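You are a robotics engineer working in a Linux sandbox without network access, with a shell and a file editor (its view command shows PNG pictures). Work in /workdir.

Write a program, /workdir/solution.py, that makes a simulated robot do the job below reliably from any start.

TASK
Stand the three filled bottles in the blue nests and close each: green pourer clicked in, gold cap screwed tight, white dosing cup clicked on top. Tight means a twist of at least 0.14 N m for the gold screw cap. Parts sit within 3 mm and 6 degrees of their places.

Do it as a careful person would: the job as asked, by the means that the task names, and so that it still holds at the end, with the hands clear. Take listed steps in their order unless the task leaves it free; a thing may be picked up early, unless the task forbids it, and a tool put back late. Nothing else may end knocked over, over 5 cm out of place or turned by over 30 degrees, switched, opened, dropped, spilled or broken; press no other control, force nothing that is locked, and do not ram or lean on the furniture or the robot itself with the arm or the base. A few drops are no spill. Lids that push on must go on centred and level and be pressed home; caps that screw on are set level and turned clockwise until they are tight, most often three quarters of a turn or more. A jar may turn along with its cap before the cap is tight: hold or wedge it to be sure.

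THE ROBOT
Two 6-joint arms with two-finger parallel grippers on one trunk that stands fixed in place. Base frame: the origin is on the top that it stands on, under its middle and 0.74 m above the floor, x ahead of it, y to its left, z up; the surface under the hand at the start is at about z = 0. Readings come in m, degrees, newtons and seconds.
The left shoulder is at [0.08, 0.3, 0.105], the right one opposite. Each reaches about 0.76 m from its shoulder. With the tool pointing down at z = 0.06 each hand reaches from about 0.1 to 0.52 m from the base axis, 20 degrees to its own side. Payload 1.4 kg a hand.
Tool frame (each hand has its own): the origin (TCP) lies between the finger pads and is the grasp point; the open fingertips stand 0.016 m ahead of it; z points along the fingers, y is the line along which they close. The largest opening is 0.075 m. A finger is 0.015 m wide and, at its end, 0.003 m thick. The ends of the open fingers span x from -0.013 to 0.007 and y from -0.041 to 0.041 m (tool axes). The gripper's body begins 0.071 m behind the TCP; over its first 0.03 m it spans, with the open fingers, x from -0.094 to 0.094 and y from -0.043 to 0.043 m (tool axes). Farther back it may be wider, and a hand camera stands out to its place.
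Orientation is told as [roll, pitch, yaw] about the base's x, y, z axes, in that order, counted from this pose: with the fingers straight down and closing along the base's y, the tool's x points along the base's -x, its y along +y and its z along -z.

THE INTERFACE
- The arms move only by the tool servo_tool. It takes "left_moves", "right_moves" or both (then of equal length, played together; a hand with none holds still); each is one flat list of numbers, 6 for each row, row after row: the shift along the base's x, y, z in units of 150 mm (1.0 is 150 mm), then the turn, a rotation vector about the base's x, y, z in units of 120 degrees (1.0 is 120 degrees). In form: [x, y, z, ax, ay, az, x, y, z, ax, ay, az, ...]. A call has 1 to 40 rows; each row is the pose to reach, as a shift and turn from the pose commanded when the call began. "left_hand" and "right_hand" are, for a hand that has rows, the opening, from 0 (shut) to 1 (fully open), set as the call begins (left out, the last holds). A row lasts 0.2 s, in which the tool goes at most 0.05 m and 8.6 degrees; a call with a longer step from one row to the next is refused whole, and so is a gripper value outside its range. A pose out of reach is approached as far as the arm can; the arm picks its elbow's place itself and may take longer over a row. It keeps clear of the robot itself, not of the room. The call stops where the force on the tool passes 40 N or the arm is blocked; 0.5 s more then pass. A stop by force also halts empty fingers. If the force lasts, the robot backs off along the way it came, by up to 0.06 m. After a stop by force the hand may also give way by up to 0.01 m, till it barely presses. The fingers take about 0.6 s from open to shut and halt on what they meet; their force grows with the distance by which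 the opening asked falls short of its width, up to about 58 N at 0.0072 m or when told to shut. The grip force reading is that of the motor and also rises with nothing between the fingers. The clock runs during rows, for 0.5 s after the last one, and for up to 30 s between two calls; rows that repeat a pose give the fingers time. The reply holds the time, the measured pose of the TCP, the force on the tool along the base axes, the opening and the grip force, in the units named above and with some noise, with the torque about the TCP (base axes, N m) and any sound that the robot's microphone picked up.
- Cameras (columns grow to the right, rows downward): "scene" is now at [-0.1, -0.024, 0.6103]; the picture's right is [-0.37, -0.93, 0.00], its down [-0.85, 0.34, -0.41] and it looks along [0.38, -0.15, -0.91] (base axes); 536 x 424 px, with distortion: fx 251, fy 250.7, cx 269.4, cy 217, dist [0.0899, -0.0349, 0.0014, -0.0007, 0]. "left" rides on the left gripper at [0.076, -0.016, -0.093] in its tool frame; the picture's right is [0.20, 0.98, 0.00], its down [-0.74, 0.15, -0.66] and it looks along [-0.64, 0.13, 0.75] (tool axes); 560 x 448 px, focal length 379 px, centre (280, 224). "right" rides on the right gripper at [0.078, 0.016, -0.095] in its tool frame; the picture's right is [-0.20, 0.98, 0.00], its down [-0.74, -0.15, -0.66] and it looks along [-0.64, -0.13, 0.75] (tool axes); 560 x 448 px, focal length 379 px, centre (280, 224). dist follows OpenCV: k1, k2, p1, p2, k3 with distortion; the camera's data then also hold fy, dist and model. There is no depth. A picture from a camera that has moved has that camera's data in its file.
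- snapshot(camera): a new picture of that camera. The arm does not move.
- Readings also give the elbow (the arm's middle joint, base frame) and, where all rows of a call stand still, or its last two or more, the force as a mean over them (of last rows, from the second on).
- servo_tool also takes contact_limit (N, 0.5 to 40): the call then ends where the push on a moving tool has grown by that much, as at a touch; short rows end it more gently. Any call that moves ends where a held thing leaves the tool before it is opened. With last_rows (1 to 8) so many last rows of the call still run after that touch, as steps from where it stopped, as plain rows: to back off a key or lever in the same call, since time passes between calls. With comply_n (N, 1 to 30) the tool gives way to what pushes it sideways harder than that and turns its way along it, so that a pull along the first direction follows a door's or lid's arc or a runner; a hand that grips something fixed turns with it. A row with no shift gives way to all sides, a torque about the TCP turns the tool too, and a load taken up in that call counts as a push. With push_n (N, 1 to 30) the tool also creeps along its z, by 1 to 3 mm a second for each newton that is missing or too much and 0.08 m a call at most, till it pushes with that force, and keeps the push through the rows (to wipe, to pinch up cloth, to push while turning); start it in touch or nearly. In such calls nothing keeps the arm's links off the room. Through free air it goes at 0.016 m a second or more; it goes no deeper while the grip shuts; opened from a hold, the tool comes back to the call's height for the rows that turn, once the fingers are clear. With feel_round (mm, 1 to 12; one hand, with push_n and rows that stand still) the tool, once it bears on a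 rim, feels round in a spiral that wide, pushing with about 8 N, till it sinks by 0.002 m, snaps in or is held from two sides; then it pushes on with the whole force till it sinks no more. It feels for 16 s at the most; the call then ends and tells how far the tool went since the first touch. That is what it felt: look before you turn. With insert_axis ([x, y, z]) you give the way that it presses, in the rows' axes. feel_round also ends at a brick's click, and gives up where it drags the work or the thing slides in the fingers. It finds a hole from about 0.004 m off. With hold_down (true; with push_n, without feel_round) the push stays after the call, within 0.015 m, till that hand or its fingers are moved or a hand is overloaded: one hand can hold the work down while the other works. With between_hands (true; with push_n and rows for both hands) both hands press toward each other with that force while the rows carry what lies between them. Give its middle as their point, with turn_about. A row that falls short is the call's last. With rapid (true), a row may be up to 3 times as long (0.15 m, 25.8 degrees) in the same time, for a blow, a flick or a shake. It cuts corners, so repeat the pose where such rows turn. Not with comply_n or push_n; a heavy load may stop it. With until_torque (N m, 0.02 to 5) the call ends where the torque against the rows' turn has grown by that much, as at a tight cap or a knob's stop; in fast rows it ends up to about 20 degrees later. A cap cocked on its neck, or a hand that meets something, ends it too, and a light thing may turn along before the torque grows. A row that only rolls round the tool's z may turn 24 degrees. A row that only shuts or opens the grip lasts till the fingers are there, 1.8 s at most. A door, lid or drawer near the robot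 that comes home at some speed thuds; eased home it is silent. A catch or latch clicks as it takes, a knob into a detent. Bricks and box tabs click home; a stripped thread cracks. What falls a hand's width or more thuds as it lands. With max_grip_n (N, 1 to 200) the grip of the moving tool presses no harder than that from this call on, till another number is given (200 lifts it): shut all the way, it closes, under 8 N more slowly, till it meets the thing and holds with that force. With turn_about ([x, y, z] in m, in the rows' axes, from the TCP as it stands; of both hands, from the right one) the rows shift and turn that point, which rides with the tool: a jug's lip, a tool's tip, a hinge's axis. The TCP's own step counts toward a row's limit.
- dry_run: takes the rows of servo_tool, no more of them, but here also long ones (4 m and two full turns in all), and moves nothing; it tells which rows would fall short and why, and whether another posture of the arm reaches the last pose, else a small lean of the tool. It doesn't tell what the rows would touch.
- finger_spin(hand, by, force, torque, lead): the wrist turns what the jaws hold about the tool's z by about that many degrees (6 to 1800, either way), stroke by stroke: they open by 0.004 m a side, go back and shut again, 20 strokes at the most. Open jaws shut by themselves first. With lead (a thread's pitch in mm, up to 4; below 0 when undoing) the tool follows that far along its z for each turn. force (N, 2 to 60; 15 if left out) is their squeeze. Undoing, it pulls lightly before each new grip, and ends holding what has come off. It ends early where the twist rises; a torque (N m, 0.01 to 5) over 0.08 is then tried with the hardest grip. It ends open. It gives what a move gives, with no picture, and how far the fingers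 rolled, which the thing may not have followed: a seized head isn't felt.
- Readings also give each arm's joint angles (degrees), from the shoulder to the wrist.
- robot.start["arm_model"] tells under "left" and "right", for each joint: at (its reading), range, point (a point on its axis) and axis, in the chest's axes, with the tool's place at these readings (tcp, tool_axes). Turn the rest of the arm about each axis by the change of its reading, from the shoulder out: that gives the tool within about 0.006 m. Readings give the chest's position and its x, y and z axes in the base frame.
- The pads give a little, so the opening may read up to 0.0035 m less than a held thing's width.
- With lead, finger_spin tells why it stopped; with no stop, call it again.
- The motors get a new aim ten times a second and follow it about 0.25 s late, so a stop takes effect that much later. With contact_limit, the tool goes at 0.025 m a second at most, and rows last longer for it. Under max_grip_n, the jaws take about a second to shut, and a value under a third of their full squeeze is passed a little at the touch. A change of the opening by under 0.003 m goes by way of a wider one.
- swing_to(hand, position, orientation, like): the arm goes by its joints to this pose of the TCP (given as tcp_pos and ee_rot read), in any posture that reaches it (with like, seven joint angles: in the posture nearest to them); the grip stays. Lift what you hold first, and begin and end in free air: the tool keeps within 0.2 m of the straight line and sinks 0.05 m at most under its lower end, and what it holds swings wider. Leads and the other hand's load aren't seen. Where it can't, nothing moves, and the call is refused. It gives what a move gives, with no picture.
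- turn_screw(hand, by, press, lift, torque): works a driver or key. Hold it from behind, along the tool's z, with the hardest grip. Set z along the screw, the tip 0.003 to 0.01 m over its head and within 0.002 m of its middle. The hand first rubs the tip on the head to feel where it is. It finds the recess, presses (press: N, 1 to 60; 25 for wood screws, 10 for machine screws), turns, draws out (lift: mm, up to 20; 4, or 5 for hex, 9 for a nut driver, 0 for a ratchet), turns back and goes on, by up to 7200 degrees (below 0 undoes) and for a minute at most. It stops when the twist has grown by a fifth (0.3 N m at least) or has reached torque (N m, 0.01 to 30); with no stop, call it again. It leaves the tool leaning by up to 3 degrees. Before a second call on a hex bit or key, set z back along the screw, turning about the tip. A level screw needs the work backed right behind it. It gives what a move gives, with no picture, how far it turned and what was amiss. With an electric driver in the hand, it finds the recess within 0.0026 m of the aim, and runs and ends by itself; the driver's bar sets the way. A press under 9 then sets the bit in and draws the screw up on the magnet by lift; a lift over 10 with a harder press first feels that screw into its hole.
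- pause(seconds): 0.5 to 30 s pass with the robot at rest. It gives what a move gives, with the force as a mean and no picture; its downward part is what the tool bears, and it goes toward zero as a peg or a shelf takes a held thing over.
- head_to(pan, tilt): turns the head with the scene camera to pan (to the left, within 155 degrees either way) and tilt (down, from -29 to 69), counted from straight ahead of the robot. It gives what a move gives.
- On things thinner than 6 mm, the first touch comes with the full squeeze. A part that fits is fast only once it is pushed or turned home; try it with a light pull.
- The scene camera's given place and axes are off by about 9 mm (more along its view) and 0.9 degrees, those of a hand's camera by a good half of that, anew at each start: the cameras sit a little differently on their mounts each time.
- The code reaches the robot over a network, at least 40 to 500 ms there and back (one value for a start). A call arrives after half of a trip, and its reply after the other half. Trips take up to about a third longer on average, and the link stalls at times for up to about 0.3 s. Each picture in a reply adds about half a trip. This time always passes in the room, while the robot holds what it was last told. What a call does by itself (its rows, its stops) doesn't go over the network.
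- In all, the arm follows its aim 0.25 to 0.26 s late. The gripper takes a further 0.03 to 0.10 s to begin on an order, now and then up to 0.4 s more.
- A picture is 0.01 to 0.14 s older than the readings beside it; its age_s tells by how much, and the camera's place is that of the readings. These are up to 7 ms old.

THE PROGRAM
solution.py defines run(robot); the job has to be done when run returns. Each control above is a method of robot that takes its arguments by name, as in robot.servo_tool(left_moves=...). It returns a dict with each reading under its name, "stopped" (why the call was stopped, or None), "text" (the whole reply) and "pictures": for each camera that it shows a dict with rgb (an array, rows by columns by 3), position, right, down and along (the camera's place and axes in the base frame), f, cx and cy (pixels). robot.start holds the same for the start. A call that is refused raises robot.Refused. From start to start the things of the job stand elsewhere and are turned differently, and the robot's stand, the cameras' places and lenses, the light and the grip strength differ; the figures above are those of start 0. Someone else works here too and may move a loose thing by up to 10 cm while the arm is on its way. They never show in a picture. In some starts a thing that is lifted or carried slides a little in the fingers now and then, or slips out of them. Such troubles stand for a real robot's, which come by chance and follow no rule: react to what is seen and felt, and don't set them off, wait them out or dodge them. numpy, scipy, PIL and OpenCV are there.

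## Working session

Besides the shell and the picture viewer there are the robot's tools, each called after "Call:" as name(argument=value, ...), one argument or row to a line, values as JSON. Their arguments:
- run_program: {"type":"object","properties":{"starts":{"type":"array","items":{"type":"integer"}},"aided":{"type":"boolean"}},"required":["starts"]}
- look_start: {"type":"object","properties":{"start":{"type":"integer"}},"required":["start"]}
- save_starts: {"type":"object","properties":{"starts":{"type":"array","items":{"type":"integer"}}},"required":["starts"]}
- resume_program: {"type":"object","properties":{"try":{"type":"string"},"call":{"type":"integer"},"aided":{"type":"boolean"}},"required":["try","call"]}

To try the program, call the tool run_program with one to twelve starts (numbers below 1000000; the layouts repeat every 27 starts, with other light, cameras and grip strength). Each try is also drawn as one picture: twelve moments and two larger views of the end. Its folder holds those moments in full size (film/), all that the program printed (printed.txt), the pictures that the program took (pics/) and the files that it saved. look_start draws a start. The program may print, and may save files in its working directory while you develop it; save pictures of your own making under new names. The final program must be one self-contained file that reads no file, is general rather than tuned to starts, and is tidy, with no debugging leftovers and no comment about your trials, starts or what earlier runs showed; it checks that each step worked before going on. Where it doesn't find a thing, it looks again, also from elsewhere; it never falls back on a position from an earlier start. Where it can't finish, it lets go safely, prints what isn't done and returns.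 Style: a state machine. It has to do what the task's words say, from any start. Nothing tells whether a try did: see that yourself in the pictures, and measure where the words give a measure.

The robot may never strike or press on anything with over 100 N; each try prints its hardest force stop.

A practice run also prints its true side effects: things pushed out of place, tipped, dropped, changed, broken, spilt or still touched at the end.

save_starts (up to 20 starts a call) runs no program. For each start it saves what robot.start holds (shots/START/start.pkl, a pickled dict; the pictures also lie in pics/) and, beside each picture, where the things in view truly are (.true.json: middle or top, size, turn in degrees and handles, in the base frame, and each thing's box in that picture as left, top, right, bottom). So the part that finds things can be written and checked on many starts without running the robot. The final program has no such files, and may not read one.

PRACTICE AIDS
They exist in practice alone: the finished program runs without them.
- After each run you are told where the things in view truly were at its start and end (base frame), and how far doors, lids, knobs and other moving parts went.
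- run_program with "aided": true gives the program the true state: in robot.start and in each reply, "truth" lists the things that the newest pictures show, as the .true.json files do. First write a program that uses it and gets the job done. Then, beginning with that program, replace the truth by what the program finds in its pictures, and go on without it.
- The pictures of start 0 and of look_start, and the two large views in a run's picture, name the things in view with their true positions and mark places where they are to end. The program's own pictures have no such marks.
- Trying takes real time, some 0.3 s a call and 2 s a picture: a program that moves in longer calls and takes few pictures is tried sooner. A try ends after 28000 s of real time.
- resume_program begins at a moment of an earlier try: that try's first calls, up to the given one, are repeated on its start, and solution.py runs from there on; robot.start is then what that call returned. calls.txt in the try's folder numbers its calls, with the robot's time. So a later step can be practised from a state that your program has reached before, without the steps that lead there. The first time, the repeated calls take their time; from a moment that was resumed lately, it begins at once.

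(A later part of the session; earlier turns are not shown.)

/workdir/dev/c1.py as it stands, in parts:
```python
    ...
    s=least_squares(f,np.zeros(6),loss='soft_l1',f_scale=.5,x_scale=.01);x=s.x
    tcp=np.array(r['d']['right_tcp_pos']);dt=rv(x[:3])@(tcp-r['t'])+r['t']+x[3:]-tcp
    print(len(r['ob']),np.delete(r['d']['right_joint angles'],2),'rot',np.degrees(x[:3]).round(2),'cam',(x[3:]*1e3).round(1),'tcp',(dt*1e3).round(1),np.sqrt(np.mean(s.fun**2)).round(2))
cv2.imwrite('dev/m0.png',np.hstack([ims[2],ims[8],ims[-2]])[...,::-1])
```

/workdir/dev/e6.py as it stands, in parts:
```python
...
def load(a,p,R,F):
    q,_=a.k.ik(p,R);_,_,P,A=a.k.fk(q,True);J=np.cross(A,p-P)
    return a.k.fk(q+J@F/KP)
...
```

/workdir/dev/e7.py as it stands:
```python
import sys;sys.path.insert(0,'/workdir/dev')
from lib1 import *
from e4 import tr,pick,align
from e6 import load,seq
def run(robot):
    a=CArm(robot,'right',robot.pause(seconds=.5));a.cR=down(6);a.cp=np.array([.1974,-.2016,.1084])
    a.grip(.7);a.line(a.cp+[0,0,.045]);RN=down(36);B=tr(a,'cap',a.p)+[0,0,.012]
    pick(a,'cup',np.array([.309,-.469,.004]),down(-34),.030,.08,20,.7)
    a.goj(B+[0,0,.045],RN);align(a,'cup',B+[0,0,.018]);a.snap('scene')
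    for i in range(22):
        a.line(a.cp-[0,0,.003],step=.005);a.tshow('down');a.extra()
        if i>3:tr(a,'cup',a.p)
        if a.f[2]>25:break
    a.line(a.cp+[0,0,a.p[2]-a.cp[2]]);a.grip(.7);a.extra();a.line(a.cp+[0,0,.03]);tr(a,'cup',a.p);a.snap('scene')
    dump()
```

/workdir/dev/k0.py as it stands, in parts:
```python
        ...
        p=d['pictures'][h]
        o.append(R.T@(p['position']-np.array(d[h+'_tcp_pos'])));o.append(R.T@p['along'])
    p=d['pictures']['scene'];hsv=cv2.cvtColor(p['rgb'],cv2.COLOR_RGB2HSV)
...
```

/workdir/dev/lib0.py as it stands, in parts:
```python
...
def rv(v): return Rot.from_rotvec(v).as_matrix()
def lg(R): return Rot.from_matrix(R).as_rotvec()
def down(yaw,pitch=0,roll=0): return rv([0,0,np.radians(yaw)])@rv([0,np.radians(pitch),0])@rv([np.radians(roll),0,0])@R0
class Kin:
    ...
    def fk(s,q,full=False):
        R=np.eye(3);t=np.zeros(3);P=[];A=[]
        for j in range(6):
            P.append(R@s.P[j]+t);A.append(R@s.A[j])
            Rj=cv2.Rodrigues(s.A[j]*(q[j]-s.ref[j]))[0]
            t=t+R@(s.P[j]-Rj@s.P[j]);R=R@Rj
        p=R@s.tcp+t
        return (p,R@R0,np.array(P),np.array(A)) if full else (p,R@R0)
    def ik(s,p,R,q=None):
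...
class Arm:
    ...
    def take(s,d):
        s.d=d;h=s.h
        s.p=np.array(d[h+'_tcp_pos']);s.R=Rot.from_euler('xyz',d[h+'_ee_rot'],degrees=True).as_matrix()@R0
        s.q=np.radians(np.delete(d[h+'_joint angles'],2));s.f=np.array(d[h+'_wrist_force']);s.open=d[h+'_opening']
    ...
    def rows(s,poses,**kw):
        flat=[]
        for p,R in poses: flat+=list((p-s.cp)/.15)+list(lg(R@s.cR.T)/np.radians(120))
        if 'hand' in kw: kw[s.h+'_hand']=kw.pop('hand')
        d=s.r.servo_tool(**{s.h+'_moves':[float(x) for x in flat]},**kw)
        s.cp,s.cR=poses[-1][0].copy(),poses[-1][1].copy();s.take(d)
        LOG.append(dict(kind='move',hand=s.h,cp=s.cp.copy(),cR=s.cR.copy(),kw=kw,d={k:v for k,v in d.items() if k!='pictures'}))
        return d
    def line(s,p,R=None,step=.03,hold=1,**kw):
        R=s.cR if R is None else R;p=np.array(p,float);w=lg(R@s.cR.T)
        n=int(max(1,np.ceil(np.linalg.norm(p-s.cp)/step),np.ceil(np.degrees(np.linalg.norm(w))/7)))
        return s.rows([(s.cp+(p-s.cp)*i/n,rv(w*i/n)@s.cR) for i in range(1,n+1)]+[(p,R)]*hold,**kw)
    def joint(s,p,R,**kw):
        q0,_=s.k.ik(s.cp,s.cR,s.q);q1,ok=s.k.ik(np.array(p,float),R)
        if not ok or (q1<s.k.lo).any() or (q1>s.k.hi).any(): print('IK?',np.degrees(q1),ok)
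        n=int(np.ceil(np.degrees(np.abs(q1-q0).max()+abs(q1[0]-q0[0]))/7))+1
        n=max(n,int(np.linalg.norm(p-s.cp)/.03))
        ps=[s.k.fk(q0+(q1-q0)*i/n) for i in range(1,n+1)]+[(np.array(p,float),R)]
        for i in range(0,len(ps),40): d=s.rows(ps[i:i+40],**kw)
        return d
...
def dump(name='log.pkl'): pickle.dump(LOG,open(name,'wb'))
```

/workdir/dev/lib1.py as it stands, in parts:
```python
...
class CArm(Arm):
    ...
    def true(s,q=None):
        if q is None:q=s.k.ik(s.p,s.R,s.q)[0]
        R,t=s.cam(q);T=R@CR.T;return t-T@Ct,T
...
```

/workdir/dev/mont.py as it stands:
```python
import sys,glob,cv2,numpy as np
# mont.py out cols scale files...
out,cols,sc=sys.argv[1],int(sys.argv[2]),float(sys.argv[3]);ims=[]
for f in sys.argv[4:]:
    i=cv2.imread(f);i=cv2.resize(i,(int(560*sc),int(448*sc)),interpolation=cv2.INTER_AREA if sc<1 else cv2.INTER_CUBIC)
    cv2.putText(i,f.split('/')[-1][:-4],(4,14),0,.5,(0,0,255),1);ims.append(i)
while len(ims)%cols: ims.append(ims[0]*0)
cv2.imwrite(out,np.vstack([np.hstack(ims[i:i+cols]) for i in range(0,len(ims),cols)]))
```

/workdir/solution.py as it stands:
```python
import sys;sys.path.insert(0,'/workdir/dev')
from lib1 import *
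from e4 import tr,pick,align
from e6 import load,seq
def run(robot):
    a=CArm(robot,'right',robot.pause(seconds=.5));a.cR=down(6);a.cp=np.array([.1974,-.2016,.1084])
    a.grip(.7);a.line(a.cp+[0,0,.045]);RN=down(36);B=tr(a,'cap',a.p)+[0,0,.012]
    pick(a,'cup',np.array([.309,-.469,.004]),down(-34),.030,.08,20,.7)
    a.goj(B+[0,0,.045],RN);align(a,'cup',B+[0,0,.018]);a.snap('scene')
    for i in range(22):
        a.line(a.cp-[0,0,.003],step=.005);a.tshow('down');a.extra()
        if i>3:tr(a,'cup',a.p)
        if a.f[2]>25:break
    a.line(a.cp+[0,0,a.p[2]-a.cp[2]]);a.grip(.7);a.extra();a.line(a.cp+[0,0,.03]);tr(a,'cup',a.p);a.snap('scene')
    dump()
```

```bash
cd /workdir
cat > dev/top.py <<'E'
from lib0 import *
import json,glob
S=260;W=380
tiles=[]
for s in range(27):
    st=pickle.load(open(f'/workdir/shots/{s}/start.pkl','rb'));im=np.full((W,W,3),255,np.uint8)
    px=lambda p:(int(W/2-p[1]*S),int(W*.55-p[0]*S))
    T={}
    for f in glob.glob(f'/workdir/shots/{s}/pics/*.true.json'):
        for t in json.load(open(f))['things']:T[(t['name'],tuple(t['centre']))]=t
    for t in T.values():
        n=t['name'];c=np.array(t['centre'])
        if 'tray' in n or 'leaflet' in n:
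            R=rv([0,0,np.radians(t['yaw'])]);cv2.polylines(im,[np.array([px(c+R@[a*t['size'][0]/2,b*t['size'][1]/2,0]) for a,b in((1,1),(1,-1),(-1,-1),(-1,1))])],True,(90,90,90) if 'tray' in n else (0,0,255))
        else: cv2.circle(im,px(c),int(t['size'][0]/2*S),(0,60,120) if 'bottle' in n else (0,170,0) if 'pourer' in n else (0,170,220) if 'cap' in n else (160,160,160),-1)
    p=st['pictures']['scene'];h=cv2.cvtColor(p['rgb'],cv2.COLOR_RGB2HSV);m=(h[...,0]>97)&(h[...,0]<116)&(h[...,1]>150)&(h[...,2]>90)
    v,u=np.nonzero(m);d=np.c_[(u-p['cx'])/p['f'],(v-p['cy'])/p['f'],np.ones(len(u))]@np.array([p['right'],p['down'],p['along']]);P=p['position']+d*((.025-p['position'][2])/d[:,2:])
    for x in P[::3]: cv2.circle(im,px(x),0,(255,80,0))
    cv2.circle(im,px((0,0)),12,(0,0,0),1)
    for hn,g in(('left',1),('right',-1)):
        cv2.circle(im,px((.06,.3*g)),9,(0,0,0),-1);cv2.line(im,px((.06,.3*g)),px(st[hn+'_tcp_pos']),(200,0,200),1);cv2.circle(im,px(st[hn+'_tcp_pos']),3,(200,0,200),-1)
    cv2.putText(im,str(s),(5,20),0,.7,(0,0,0),2);cv2.rectangle(im,(0,0),(W-1,W-1),(0,0,0));tiles.append(im)
    print(s,np.delete(st['left_joint angles'],2),np.delete(st['right_joint angles'],2),st['left_tcp_pos'][2],st['right_tcp_pos'][2])
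tiles.append(tiles[0]*0)
cv2.imwrite('/workdir/dev/m0.png',np.vstack([np.hstack(tiles[i*4:i*4+4]) for i in range(4)]))
cv2.imwrite('/workdir/dev/m1.png',np.vstack([np.hstack(tiles[i*4:i*4+4]) for i in range(4,7)]))
E
cd dev; python3 top.py
```

```text
0 [ 0.4 25.7 74.5 81.1 89.8  0.5] [-78.4  16.6  85.4  77.4  90.9 -78.1] 0.119 0.1261
1 [ 0.4 25.6 75.1 80.1 89.6  0.4] [ 0.4 25.8 73.4 81.5 89.7  0.6] 0.1166 0.123
2 [ 0.4 25.7 75.5 79.9 89.6  0.4] [11.9 25.9 73.7 82.2 89.9 12. ] 0.1148 0.1218
3 [ 0.4 25.6 75.8 79.3 89.7  0.4] [-79.1   1.1 104.9  74.4  90.7 -78.8] 0.1138 0.1196
4 [ 0.4 25.6 74.6 81.7 89.6  0.5] [-79.1   1.  105.   74.2  90.6 -78.8] 0.1199 0.1193
5 [ 0.4 25.8 73.2 81.8 89.7  0.4] [ 0.5  4.7 99.5 77.7 89.8  0.6] 0.1239 0.1275
6 [ 0.4 25.6 73.2 82.  89.7  0.5] [-78.8   0.9 104.5  74.5  90.7 -78.4] 0.1249 0.1217
7 [ 0.4 25.6 75.1 80.4 89.6  0.4] [-79.    1.  105.3  73.6  90.4 -78.6] 0.1174 0.1176
8 [ 0.4 25.6 76.  79.6 89.7  0.4] [ 0.4 26.5 73.3 81.8 89.6  0.4] 0.1133 0.1196
9 [ 0.4 25.7 74.  82.4 89.7  0.4] [ 0.5  5.2 99.4 76.6 89.7  0.4] 0.122 0.125
10 [ 0.4 25.5 77.  77.8 89.6  0.4] [-78.6  17.3  86.6  76.4  90.4 -78.1] 0.1088 0.1166
11 [ 0.3 25.7 75.2 80.2 89.7  0.4] [ 11.2   4.8 100.1  76.   89.6  11.4] 0.1163 0.1235
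12 [ 0.4 25.7 75.5 80.1 89.6  0.4] [ 0.4 26.2 73.3 82.6 89.7  0.4] 0.1153 0.1225
13 [ 0.4 25.7 73.2 82.4 89.6  0.5] [-79.1   1.  104.4  74.7  90.3 -78.7] 0.1254 0.1216
14 [ 0.4 25.7 73.3 81.9 89.6  0.5] [-79.1   0.9 104.3  74.9  90.1 -78.6] 0.1241 0.1219
15 [ 0.4 25.7 74.9 80.8 89.6  0.4] [-79.    1.1 105.4  73.6  90.3 -78.7] 0.1176 0.117
16 [ 0.4 25.7 73.3 81.8 89.6  0.4] [ 0.3 25.6 74.9 80.4 89.6  0.4] 0.1242 0.1177
17 [ 0.4 25.7 74.6 80.6 89.8  0.5] [ 0.4  5.1 99.5 76.3 89.6  0.5] 0.1188 0.1247
18 [ 0.4 25.6 76.2 79.2 89.7  0.5] [11.9 26.3 73.8 81.9 89.7 12. ] 0.1124 0.1196
19 [ 0.4 25.7 74.6 80.6 89.7  0.5] [ 0.4  4.9 99.7 76.6 89.7  0.5] 0.1187 0.125
20 [ 0.4 25.6 74.5 80.8 89.6  0.4] [-79.1   0.9 104.5  74.7  90.2 -78.6] 0.1191 0.1215
21 [ 0.4 25.7 74.  81.  89.7  0.4] [-79.1   1.  104.5  74.9  90.5 -78.7] 0.1212 0.1216
22 [ 0.3 25.8 73.2 82.  89.7  0.5] [-79.1   1.1 103.5  75.7  90.2 -78.7] 0.1239 0.1256
23 [ 0.4 25.7 73.9 81.2 89.7  0.5] [-79.1   0.9 104.   75.2  90.1 -78.7] 0.1215 0.1238
24 [ 0.4 25.7 73.3 81.9 89.8  0.4] [ 0.4  5.1 99.5 76.5 89.4 -0.7] 0.124 0.125
25 [ 0.4 25.6 76.  79.2 89.6  0.3] [ 0.4 26.5 73.2 82.1 89.7  0.7] 0.1133 0.1205
26 [ 0.4 25.5 75.8 80.6 89.7  0.4] [-78.8  17.8  85.6  76.   90.4 -78.5] 0.115 0.1181
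```

View /workdir/dev/m0.png

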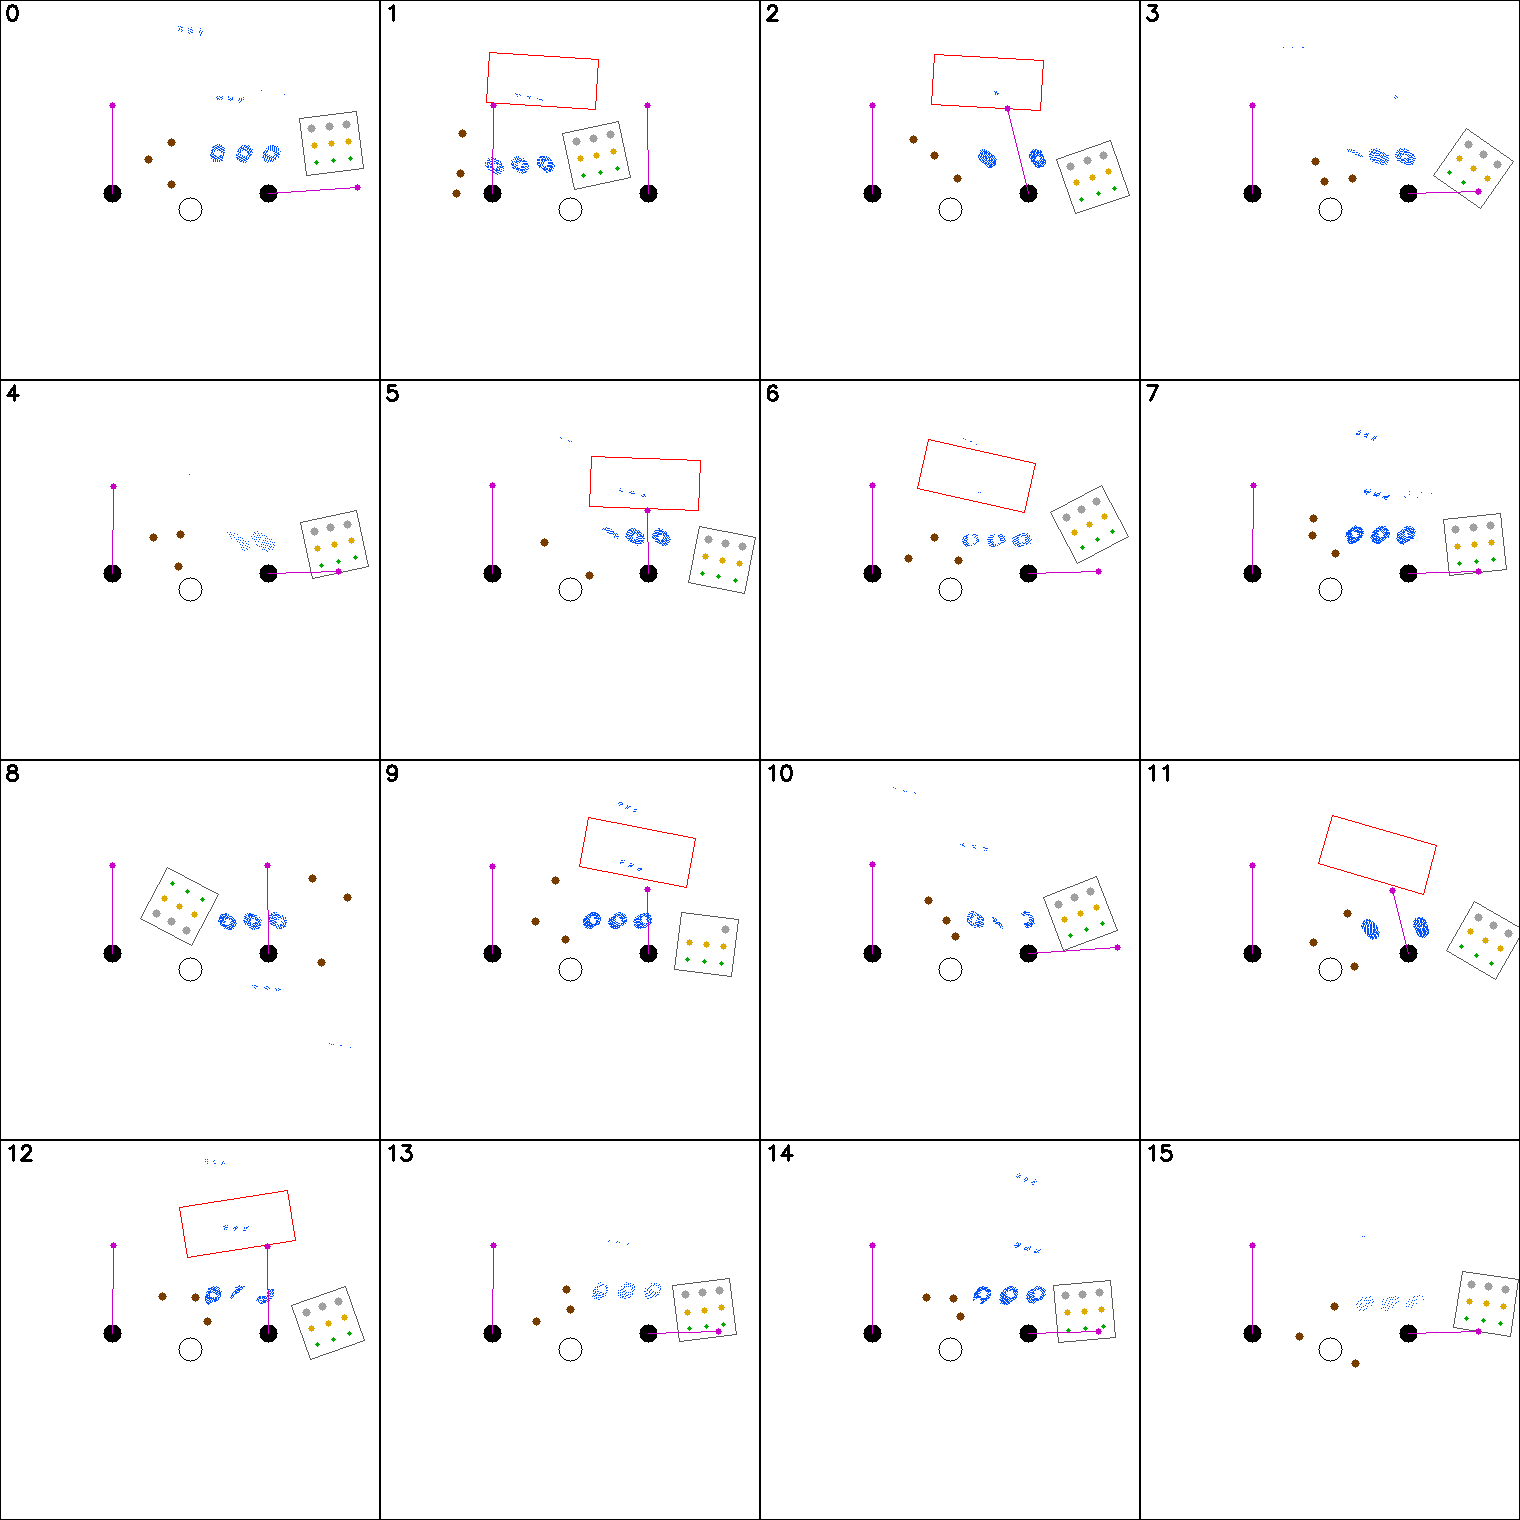

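View /workdir/dev/m1.png

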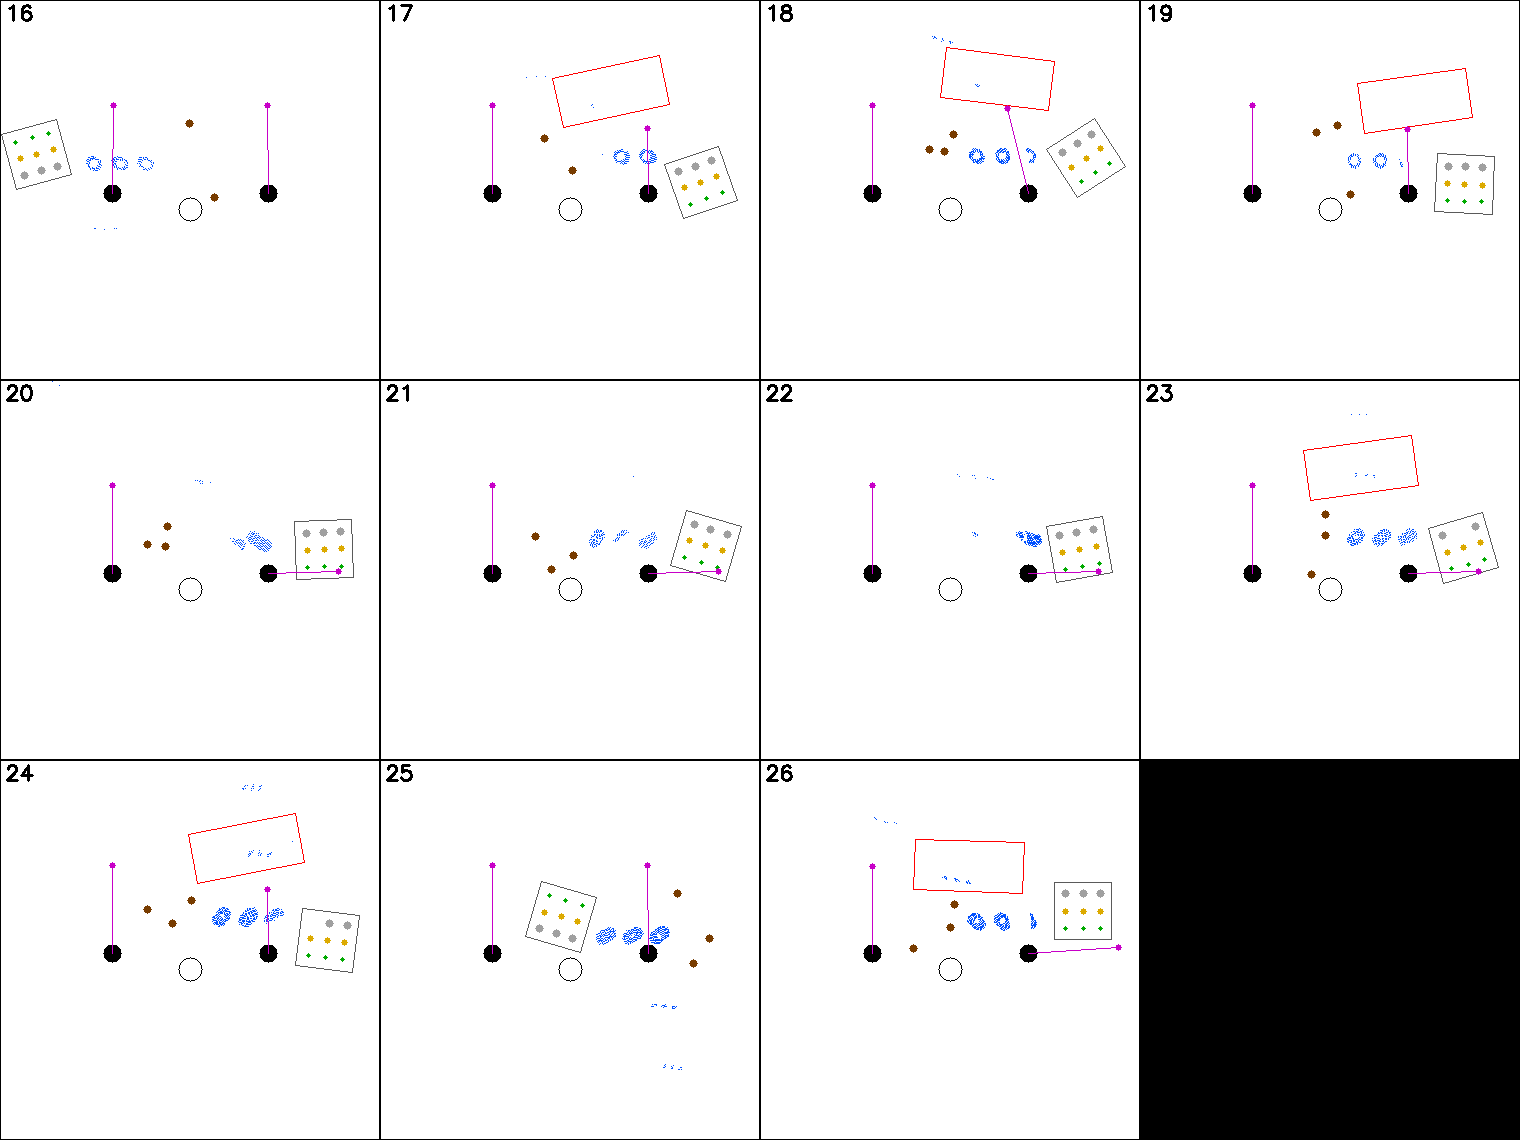

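```bash
cd /workdir; ls shots/15/pics; python3 dev/mont.py dev/m2.png 3 1.0 shots/15/pics/*scene.png shots/25/pics/*scene.png shots/23/pics/*scene.png shots/5/pics/*scene.png shots/8/pics/*scene.png shots/11/pics/*scene.png
```

```text
000_left.json
000_left.png
000_left.true.json
000_right.json
000_right.png
000_right.true.json
000_scene.json
000_scene.png
000_scene.true.json
```

View /workdir/dev/m2.png

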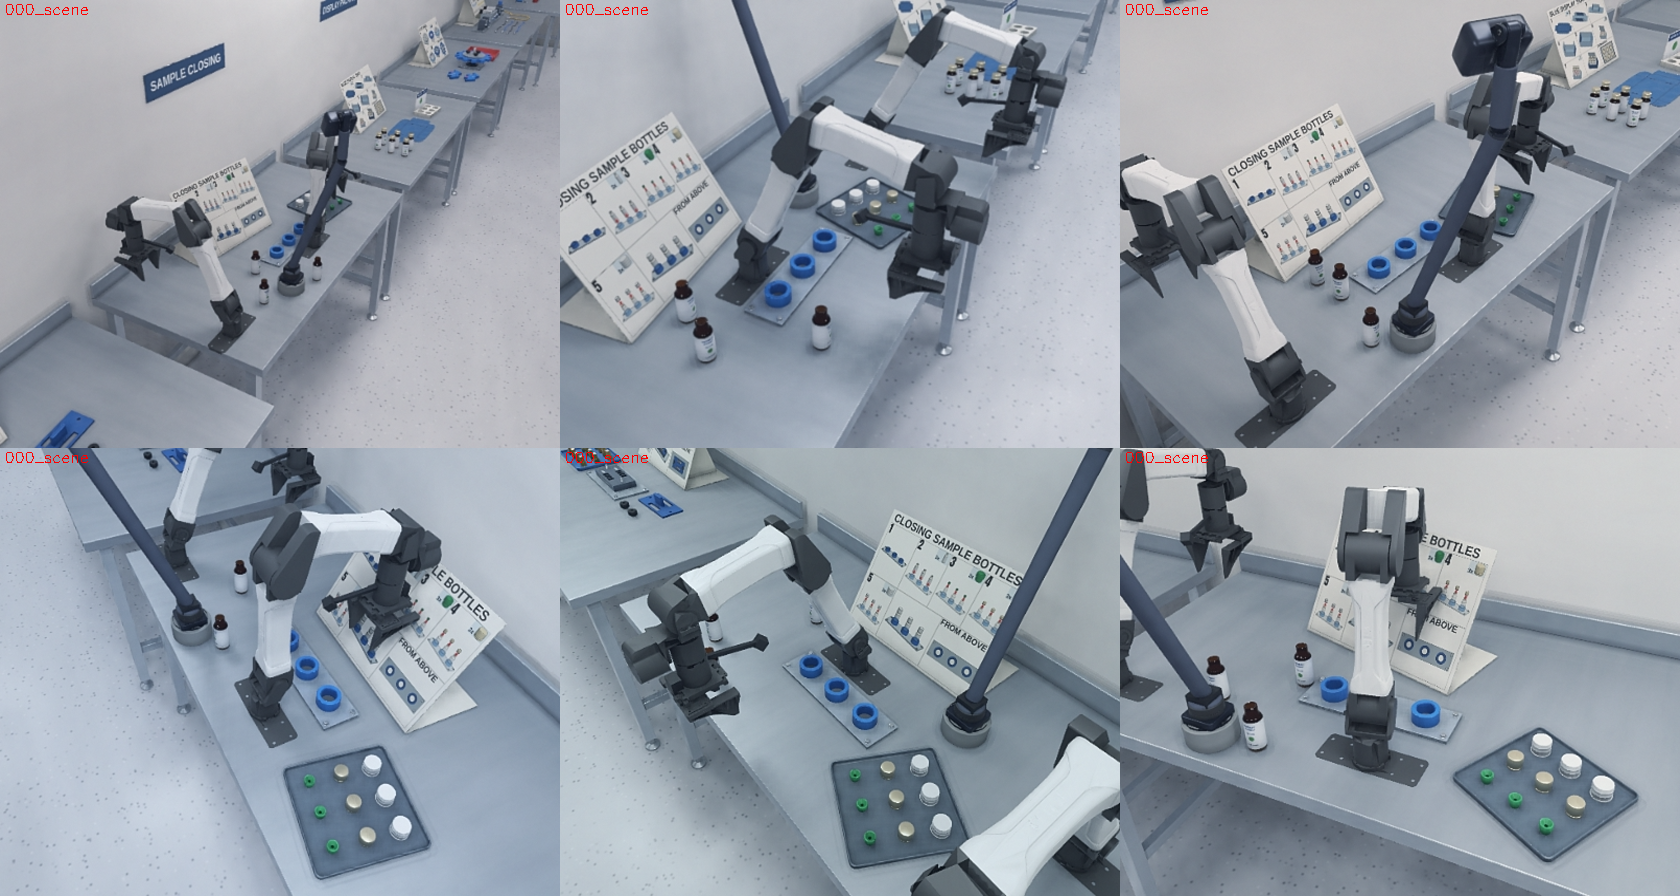

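```bash
cd /workdir; cat > dev/e8.py <<'E'
import sys;sys.path.insert(0,'/workdir/dev')
from lib0 import *
import re
def run(robot):
    a=Arm(robot,'right');a.line([.25,-.3,.16],down(0));out=[]
    def test(p,R):
        d=robot.dry_run(right_moves=[float(x) for x in list((p-a.cp)/.15)+list(lg(R@a.cR.T)/np.radians(120))]);return d
    d=test(np.array([.14,-.3,.06]),down(0));print(d)
    d=test(np.array([.24,-.3,.06]),down(0));print(d)
    for z in (.05,.075,.12,.15):
      for r in (.075,.1,.125,.15):
        s=''
        for pitch in (0,12,24):
            for yaw in (0,30,60,90,-30,-60,-90):
                p=np.array([.06+r,-.3,z]);R=down(yaw,pitch);t=test(p,R)['text'];q,ok=a.k.ik(p,R)
                c='B' if 'body' in t else 'j' if 'joint' in t and 'end' in t else 'x' if 'short' in t and 'row 1' in t else '.';s+=c;out.append((p,R,q,t))
            s+='  '
        print(z,r,s)
    pickle.dump(out,open('dry.pkl','wb'))
E
cp dev/e8.py solution.py
```

```text
(no output)
```

Call:
run_program(
  starts=[0],
  aided=true,
)

```text
start 0: the program ran to its end; ended at 21 s after 339 calls; force stops 0; side effects: none; picture: runs/017_start0/film.png
truly, at the start (base frame, m): filled amber bottle middle [0.254, 0.073, 0.047], turned -89.0 degrees; filled amber bottle middle [0.192, 0.159, 0.047], turned -102.0 degrees; filled amber bottle middle [0.096, 0.071, 0.047], turned -64.0 degrees; green pourer middle [0.178, -0.485, 0.013], turned -173.0 degrees; gold screw cap middle [0.244, -0.477, 0.016], turned -173.0 degrees; white dosing cup middle [0.309, -0.469, 0.017], turned -173.0 degrees; green pourer middle [0.186, -0.55, 0.013], turned -173.0 degrees; gold screw cap middle [0.252, -0.543, 0.016], turned -173.0 degrees; white dosing cup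 middle [0.317, -0.535, 0.017], turned -173.0 degrees; green pourer middle [0.194, -0.616, 0.013], turned -173.0 degrees; gold screw cap middle [0.26, -0.608, 0.016], turned -173.0 degrees; white dosing cup middle [0.325, -0.6, 0.017], turned -173.0 degrees; grey closure tray middle [0.252, -0.543, 0.006], turned -83.0 degrees
truly, at the end (base frame, m): filled amber bottle middle [0.254, 0.073, 0.047], turned -89.0 degrees; filled amber bottle middle [0.192, 0.159, 0.047], turned -102.0 degrees; filled amber bottle middle [0.096, 0.071, 0.047], turned -64.0 degrees; gold screw cap middle [0.244, -0.477, 0.016], turned -173.0 degrees; white dosing cup middle [0.309, -0.469, 0.017], turned -173.0 degrees; white dosing cup middle [0.317, -0.535, 0.017], turned -173.0 degrees; white dosing cup middle [0.325, -0.6, 0.017], turned -173.0 degrees; leaflet middle [0.437, -0.156, 0.133], turned -84.0 degrees; grey closure tray middle [0.252, -0.543, 0.006], turned -83.0 degrees
59, 0.047], 'size': [0.035, 0.035, 0.093], 'yaw': -102.0, 'tilt': 0, 'foot_top_z': [0.0, 0.093]}, {'name': 'filled amber bottle', 'centre': [0.096, 0.071, 0.047], 'size': [0.035, 0.035, 0.093], 'yaw': -64.0, 'tilt': 0, 'foot_top_z': [0.0, 0.093]}, {'name': 'green pourer', 'centre': [0.178, -0.485, 0.013], 'size': [0.022, 0.022, 0.018], 'yaw': -173.0, 'tilt': 0, 'foot_top_z': [0.004, 0.022]}, {'name': 'gold screw cap', 'centre': [0.244, -0.477, 0.016], 'size': [0.028, 0.028, 0.024], 'yaw': -173.0, 'tilt': 0, 'foot_top_z': [0.004, 0.028]}, {'name': 'white dosing cup', 'centre': [0.309, -0.469, 0.017], 'size': [0.034, 0.034, 0.026], 'yaw': -173.0, 'tilt': 0, 'foot_top_z': [0.004, 0.03]}, {'name': 'green pourer', 'centre': [0.186, -0.55, 0.013], 'size': [0.022, 0.022, 0.018], 'yaw': -173.0, 'tilt': 0,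 'foot_top_z': [0.004, 0.022]}, {'name': 'gold screw cap', 'centre': [0.252, -0.543, 0.016], 'size': [0.028, 0.028, 0.024], 'yaw': -173.0, 'tilt': 0, 'foot_top_z': [0.004, 0.028]}, {'name': 'white dosing cup', 'centre': [0.317, -0.535, 0.017], 'size': [0.034, 0.034, 0.026], 'yaw': -173.0, 'tilt': 0, 'foot_top_z': [0.004, 0.03]}, {'name': 'green pourer', 'centre': [0.194, -0.616, 0.013], 'size': [0.022, 0.022, 0.018], 'yaw': -173.0, 'tilt': 0, 'foot_top_z': [0.004, 0.022]}, {'name': 'gold screw cap', 'centre': [0.26, -0.608, 0.016], 'size': [0.028, 0.028, 0.024], 'yaw': -173.0, 'tilt': 0, 'foot_top_z': [0.004, 0.028]}, {'name': 'white dosing cup', 'centre': [0.325, -0.6, 0.017], 'size': [0.034, 0.034, 0.026], 'yaw': -173.0, 'tilt': 0, 'foot_top_z': [0.004, 0.03]}, {'name': 'leaflet', 'centre': [0.437, -0.156, 0.133], 'size': [0.42, 0.193, 0.265], 'yaw': -84.0, 'tilt': 0, 'foot_top_z': [0.0, 0.265]}, {'name': 'grey closure tray', 'centre': [0.252, -0.543, 0.006], 'size': [0.22, 0.22, 0.012], 'yaw': -83.0, 'tilt': 0, 'foot_top_z': [0.0, 0.012]}], 'pictures': {}}
0.05 0.075 BBBBBBB  BBBB.BB  BBBB.BB  
0.05 0.1 BBBB.BB  BBBB.BB  BB.B..B  
0.05 0.125 BB.B..B  ...B..B  .......  
0.05 0.15 B......  .......  .......  
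0.075 0.075 BBBBBBB  BBBBBBB  BBBB.BB  
0.075 0.1 BBBB.BB  BBBB.BB  ...B.BB  
0.075 0.125 B......  .......  .......  
0.075 0.15 .......  .......  .......  
0.12 0.075 BBBBBBB  .BBBBBB  jjjjjjj  
0.12 0.1 ..BB.BB  ..BB.BB  jjjBjjB  
0.12 0.125 .......  .......  jj..j..  
0.12 0.15 .......  .......  jj..j..  
0.15 0.075 jjjjjjj  jjjjjjj  jjjjjjj  
0.15 0.1 .jjjjjj  jjjjjjj  jjjjjjj  
0.15 0.125 ...j..j  jjjjjjj  jjjjjjj  
0.15 0.15 .......  jjj.jj.  jjjjjjj
```

```bash
cd /workdir; python3 - <<'E'
import pickle
o=pickle.load(open('runs/017_start0/dry.pkl','rb'))
for i in (0,1,3,4,11,25,42,63,185,250,260): print(o[i][0],o[i][3][:600].replace('\n',' | '))
E
head -c 1500 runs/017_start0/printed.txt
```

```text
[ 0.135 -0.3    0.05 ] right hand would fall short: row 1 (row 1: the arm would meet the robot's body; short by 0.056 m and 0.0 degrees; no clear posture reaches the last pose from here; it does with the tool turned by [-30.0, 0.0, 0.0] degrees about the base axes)
[ 0.135 -0.3    0.05 ] right hand would fall short: row 1 (row 1: the arm would meet the robot's body; short by 0.055 m and 11.0 degrees; no clear posture reaches the last pose from here)
[ 0.135 -0.3    0.05 ] right hand would fall short: row 1 (row 1: the arm would meet the robot's body; short by 0.052 m and 30.0 degrees; no clear posture reaches the last pose from here)
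[ 0.135 -0.3    0.05 ] right hand would fall short: row 1 (row 1: the arm would meet the robot's body; short by 0.011 m and 2.0 degrees; no clear posture reaches the last pose from here; it does with the tool turned by [-4.0, 14.0, 0.0] degrees about the base axes)
[ 0.135 -0.3    0.05 ] every row is in reach
[ 0.16 -0.3   0.05] every row is in reach
[ 0.185 -0.3    0.05 ] right hand would fall short: row 1 (row 1: the arm would meet the robot's body; short by 0.025 m and 0.0 degrees; no clear posture reaches the last pose from here; it does with the tool turned by [-11.0, 11.0, 0.0] degrees about the base axes)
[ 0.21 -0.3   0.05] right hand would fall short: row 1 (row 1: the arm would meet the robot's body; short by 0.005 m and 0.0 degrees; no clear posture reaches the last pose from here; it does with the tool turned by [-15.0, 0.0, 0.0] degrees about the base axes)
[ 0.135 -0.3    0.12 ] right hand would fall short: row 1 (row 1: joint 4 at its end (1 is at the shoulder); short by 0.037 m and 27.0 degrees; no clear posture reaches the last pose from here)
[ 0.21 -0.3   0.12] every row is in reach
[ 0.135 -0.3    0.15 ] right hand would fall short: row 1 (row 1: joint 4 at its end (1 is at the shoulder); short by 0.068 m and 19.0 degrees; no clear posture reaches the last pose from here; it does with the tool turned by [15.0, -26.0, 0.0] degrees about the base axes)
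{'stopped': None, 'text': "right hand would fall short: row 1 (row 1: the arm would meet the robot's body; short by 0.046 m and 0.0 degrees; no clear posture reaches the last pose from here; it does with the tool turned by [-30.0, 0.0, 0.0] degrees about the base axes)", 'right hand would fall short': "row 1 (row 1: the arm would meet the robot's body; short by 0.046 m and 0.0 degrees; no clear posture reaches the last pose from here; it does with the tool turned by [-30.0, 0.0, 0.0] degrees about the base axes)", 'truth': [{'name': 'filled amber bottle', 'centre': [0.254, 0.073, 0.047], 'size': [0.035, 0.035, 0.093], 'yaw': -89.0, 'tilt': 0, 'foot_top_z': [0.0, 0.093]}, {'name': 'filled amber bottle', 'centre': [0.192, 0.159, 0.047], 'size': [0.035, 0.035, 0.093], 'yaw': -102.0, 'tilt': 0, 'foot_top_z': [0.0, 0.093]}, {'name': 'filled amber bottle', 'centre': [0.096, 0.071, 0.047], 'size': [0.035, 0.035, 0.093], 'yaw': -64.0, 'tilt': 0, 'foot_top_z': [0.0, 0.093]}, {'name': 'green pourer', 'centre': [0.178, -0.485, 0.013], 'size': [0.022, 0.022, 0.018], 'yaw': -173.0, 'tilt': 0, 'foot_top_z': [0.004, 0.022]}, {'name': 'gold screw cap', 'centre': [0.244, -0.477, 0.016], 'size': [0.028, 0.028, 0.024], 'yaw': -173.0, 'tilt': 0, 'foot_top_z': [0.004, 0.028]}, {'name': 'white dosing cup', 'centre': [0.309, -0.469, 0.017], 'size': [0.034, 0.034, 0.026], 'yaw': -173.0, 'tilt': 0, 'foot_top_z': [0.004, 0.03]}, {'name': 'green pourer', 'centre': [0.186, -0.55, 0.013], 'size': [0.022,
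```

```bash
mkdir -p /workdir/src; cd /workdir; cat > src/p1_kin.py <<'E'
"""Stand three bottles in their nests and close each with pourer, screw cap and dosing cup."""
import cv2
import numpy as np
from scipy.spatial.transform import Rotation

rad, deg, norm = np.radians, np.degrees, np.linalg.norm
UP = np.array([0.0, 0.0, 1.0])


# ---------------------------------------------------------------- arm geometry
# Joint vectors are (azimuth, shoulder, elbow, wrist pitch, wrist yaw, roll), alike for both arms.

TOOL_DOWN = np.diag([-1.0, 1.0, -1.0])
SHOULDER, UPPER_ARM, FOREARM, WRIST_LINK = (0.02, 0.105), 0.264, (0.245, 0.06), 0.074
WRIST_TO_TCP = np.array([0.044, 0.0, 0.1662])
JOINT_LOW, JOINT_HIGH = rad([-145, -86, -86, -176, -86, -115]), rad([145, 116, 83, -3, 86, 115])
JOINT_STIFFNESS = np.array([80.0, 80.0, 80.0, 10.0, 10.0, 10.0])


def turn(vector):
    return Rotation.from_rotvec(vector).as_matrix()


def turn_between(new, old):
    return Rotation.from_matrix(new @ np.swapaxes(old, -1, -2)).as_rotvec()


def about(axis, angle):
    """Rotation matrices about base axis 0, 1 or 2, for any array of angles."""
    angle = np.asarray(angle, float)
    i, j = (axis + 1) % 3, (axis + 2) % 3
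    out = np.zeros(angle.shape + (3, 3))
    out[..., axis, axis] = 1
    out[..., i, i] = out[..., j, j] = np.cos(angle)
    out[..., j, i] = np.sin(angle)
    out[..., i, j] = -np.sin(angle)
    return out


def tool_down(yaw, pitch=0.0):
    """Fingers down; a negative pitch swings the tips away from the hand camera."""
    return about(2, yaw) @ about(1, pitch) @ TOOL_DOWN


def apply(rot, vector):
    return (rot @ np.asarray(vector, float)[..., None])[..., 0]


def unit(vector):
    return vector / norm(vector, axis=-1, keepdims=True)


def wrap(angle):
    return (angle + np.pi) % (2 * np.pi) - np.pi


class Chain:
    """Kinematics of one arm; all methods take single poses or arrays of them."""

    def __init__(self, hand):
        self.side = 1 if hand == "left" else -1
        self.base = np.array([0.06, 0.3 * self.side, 0.0])

    def links(self, q):
        """Shoulder, elbow, wrist pitch joint, wrist centre, and the frames of the links after them."""
        swing = about(2, q[..., 0])
        frames = [swing @ about(1, q[..., 1:n].sum(-1)) for n in (2, 3, 4)]
        frames.append(frames[2] @ about(0, q[..., 4]) @ about(2, q[..., 5]) @ TOOL_DOWN)
        points = [self.base + swing @ [SHOULDER[0], 0, SHOULDER[1]]]
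        for frame, link in zip(frames, ([0, 0, UPPER_ARM], [FOREARM[0], 0, FOREARM[1]], [0, 0, -WRIST_LINK])):
            points.append(points[-1] + frame @ link)
        return points, frames

    def pose(self, q):
        points, frames = self.links(q)
        return points[3] + frames[3] @ WRIST_TO_TCP, frames[3]

    def joints(self, position, rot):
        """Inverse kinematics; NaN where the arm is too short."""
        wrist = position - rot @ WRIST_TO_TCP - self.base
        azimuth = np.arctan2(wrist[..., 1], wrist[..., 0])
        local = about(2, -azimuth) @ rot @ TOOL_DOWN
        pitch = np.arctan2(local[..., 0, 2], local[..., 2, 2])
        yaw = -np.arcsin(np.clip(local[..., 1, 2], -1, 1))
        roll = np.arctan2(local[..., 1, 0], local[..., 1, 1])
        out = np.hypot(wrist[..., 0], wrist[..., 1]) + WRIST_LINK * np.sin(pitch) - SHOULDER[0]
        up = wrist[..., 2] + WRIST_LINK * np.cos(pitch) - SHOULDER[1]
        fore = np.hypot(*FOREARM)
        cosine = (out ** 2 + up ** 2 - UPPER_ARM ** 2 - fore ** 2) / (2 * UPPER_ARM * fore)
        bend = np.arccos(np.where(np.abs(cosine) <= 1, cosine, np.nan))
        shoulder = np.arctan2(out, up) - np.arctan2(fore * np.sin(bend), UPPER_ARM + fore * np.cos(bend))
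        elbow = bend - np.arctan2(*FOREARM)
        return np.stack([azimuth, shoulder, elbow, pitch - shoulder - elbow, yaw, roll], -1)

    def jacobian(self, q):
        """Rows: the TCP's shift and turn for a unit turn of each joint."""
        points, frames = self.links(q)
        tcp = points[3] + frames[3] @ WRIST_TO_TCP
        axes = np.array([UP] + [frames[0][:, 1]] * 3 + [frames[2][:, 0], -frames[3][:, 2]])
        return np.c_[np.cross(axes, tcp - np.array([self.base] + points + points[3:])), axes]

    def polar(self, radius, azimuth, height):
        return self.base + [radius * np.cos(azimuth), radius * np.sin(azimuth), height]

    def bearing(self, point):
        offset = np.asarray(point)[..., :2] - self.base[:2]
        return norm(offset, axis=-1), np.arctan2(offset[..., 1], offset[..., 0])


def within_limits(q):
    return np.all((q >= JOINT_LOW) & (q <= JOINT_HIGH), axis=-1)
E
cat > dev/t1.py <<'E'
import sys;sys.path.insert(0,'/workdir/src')
from p1_kin import *
from lib0 import Kin
for h in('left','right'):
    k=Kin(h);c=Chain(h);g=c.side
    for i in range(3):
        q=rad([20,10,100,60,80,30])+np.random.randn(6)*.2;p,R=k.fk(q);qc=np.array([-g*q[0],q[1],q[2]-np.pi/2,q[3]-np.pi/2,g*(q[4]-np.pi/2),g*q[5]])
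        p2,R2=c.pose(qc);J=c.jacobian(qc);d=np.random.randn(6)*1e-5;p3,R3=c.pose(qc+d)
        print(abs(p-p2).max(),abs(R-R2).max(),abs(c.joints(p,R)-qc).max(),abs(d@J-np.r_[p3-p2,turn_between(R3,R2)]).max())
c=Chain('right')
for pitch in (0,-10,-20,-30,-45):
  for psi in (0,90):
    print(pitch,psi,[ (z,round(max([r for r in np.arange(.1,.8,.005) if within_limits(c.joints(c.polar(r,0,z),tool_down(rad(psi),rad(pitch))))]+[0]),3)) for z in (.03,.05,.08,.11,.14,.16,.17,.18,.2)])
E
cd dev; python3 t1.py
```

```text
1.1102230246251565e-16 1.1102230246251565e-16 6.661338147750939e-16 6.344814708280039e-11
6.938893903907228e-17 1.1102230246251565e-16 8.881784197001252e-16 1.5301437746460182e-10
1.1102230246251565e-16 1.1102230246251565e-16 4.440892098500626e-16 1.1642223508432778e-10
1.1102230246251565e-16 1.1102230246251565e-16 1.1102230246251565e-16 3.949304658597123e-11
1.1102230246251565e-16 1.1102230246251565e-16 3.3306690738754696e-16 2.5163744787251027e-10
1.1102230246251565e-16 3.469446951953614e-17 4.440892098500626e-16 1.597085474360925e-10
0 0 [(0.03, np.float64(0.455)), (0.05, np.float64(0.445)), (0.08, np.float64(0.425)), (0.11, np.float64(0.395)), (0.14, np.float64(0.355)), (0.16, np.float64(0.31)), (0.17, np.float64(0.275)), (0.18, 0), (0.2, 0)]
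0 90 [(0.03, np.float64(0.5)), (0.05, np.float64(0.49)), (0.08, np.float64(0.465)), (0.11, np.float64(0.44)), (0.14, np.float64(0.395)), (0.16, np.float64(0.355)), (0.17, np.float64(0.32)), (0.18, 0), (0.2, 0)]
-10 0 [(0.03, np.float64(0.505)), (0.05, np.float64(0.495)), (0.08, np.float64(0.48)), (0.11, np.float64(0.46)), (0.14, np.float64(0.435)), (0.16, np.float64(0.41)), (0.17, np.float64(0.4)), (0.18, np.float64(0.38)), (0.2, np.float64(0.335))]
-10 90 [(0.03, np.float64(0.5)), (0.05, np.float64(0.49)), (0.08, np.float64(0.465)), (0.11, np.float64(0.435)), (0.14, np.float64(0.39)), (0.16, np.float64(0.345)), (0.17, np.float64(0.305)), (0.18, 0), (0.2, 0)]
-20 0 [(0.03, np.float64(0.545)), (0.05, np.float64(0.54)), (0.08, np.float64(0.525)), (0.11, np.float64(0.51)), (0.14, np.float64(0.495)), (0.16, np.float64(0.48)), (0.17, np.float64(0.47)), (0.18, np.float64(0.46)), (0.2, np.float64(0.44))]
-20 90 [(0.03, np.float64(0.495)), (0.05, np.float64(0.485)), (0.08, np.float64(0.46)), (0.11, np.float64(0.43)), (0.14, np.float64(0.38)), (0.16, np.float64(0.325)), (0.17, 0), (0.18, 0), (0.2, 0)]
-30 0 [(0.03, np.float64(0.59)), (0.05, np.float64(0.585)), (0.08, np.float64(0.575)), (0.11, np.float64(0.56)), (0.14, np.float64(0.545)), (0.16, np.float64(0.53)), (0.17, np.float64(0.525)), (0.18, np.float64(0.515)), (0.2, np.float64(0.5))]
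-30 90 [(0.03, np.float64(0.49)), (0.05, np.float64(0.48)), (0.08, np.float64(0.455)), (0.11, np.float64(0.415)), (0.14, np.float64(0.355)), (0.16, 0), (0.17, 0), (0.18, 0), (0.2, 0)]
-45 0 [(0.03, np.float64(0.655)), (0.05, np.float64(0.65)), (0.08, np.float64(0.64)), (0.11, np.float64(0.63)), (0.14, np.float64(0.615)), (0.16, np.float64(0.605)), (0.17, np.float64(0.6)), (0.18, np.float64(0.595)), (0.2, np.float64(0.58))]
-45 90 [(0.03, np.float64(0.47)), (0.05, np.float64(0.455)), (0.08, np.float64(0.42)), (0.11, np.float64(0.36)), (0.14, 0), (0.16, 0), (0.17, 0), (0.18, 0), (0.2, 0)]
```

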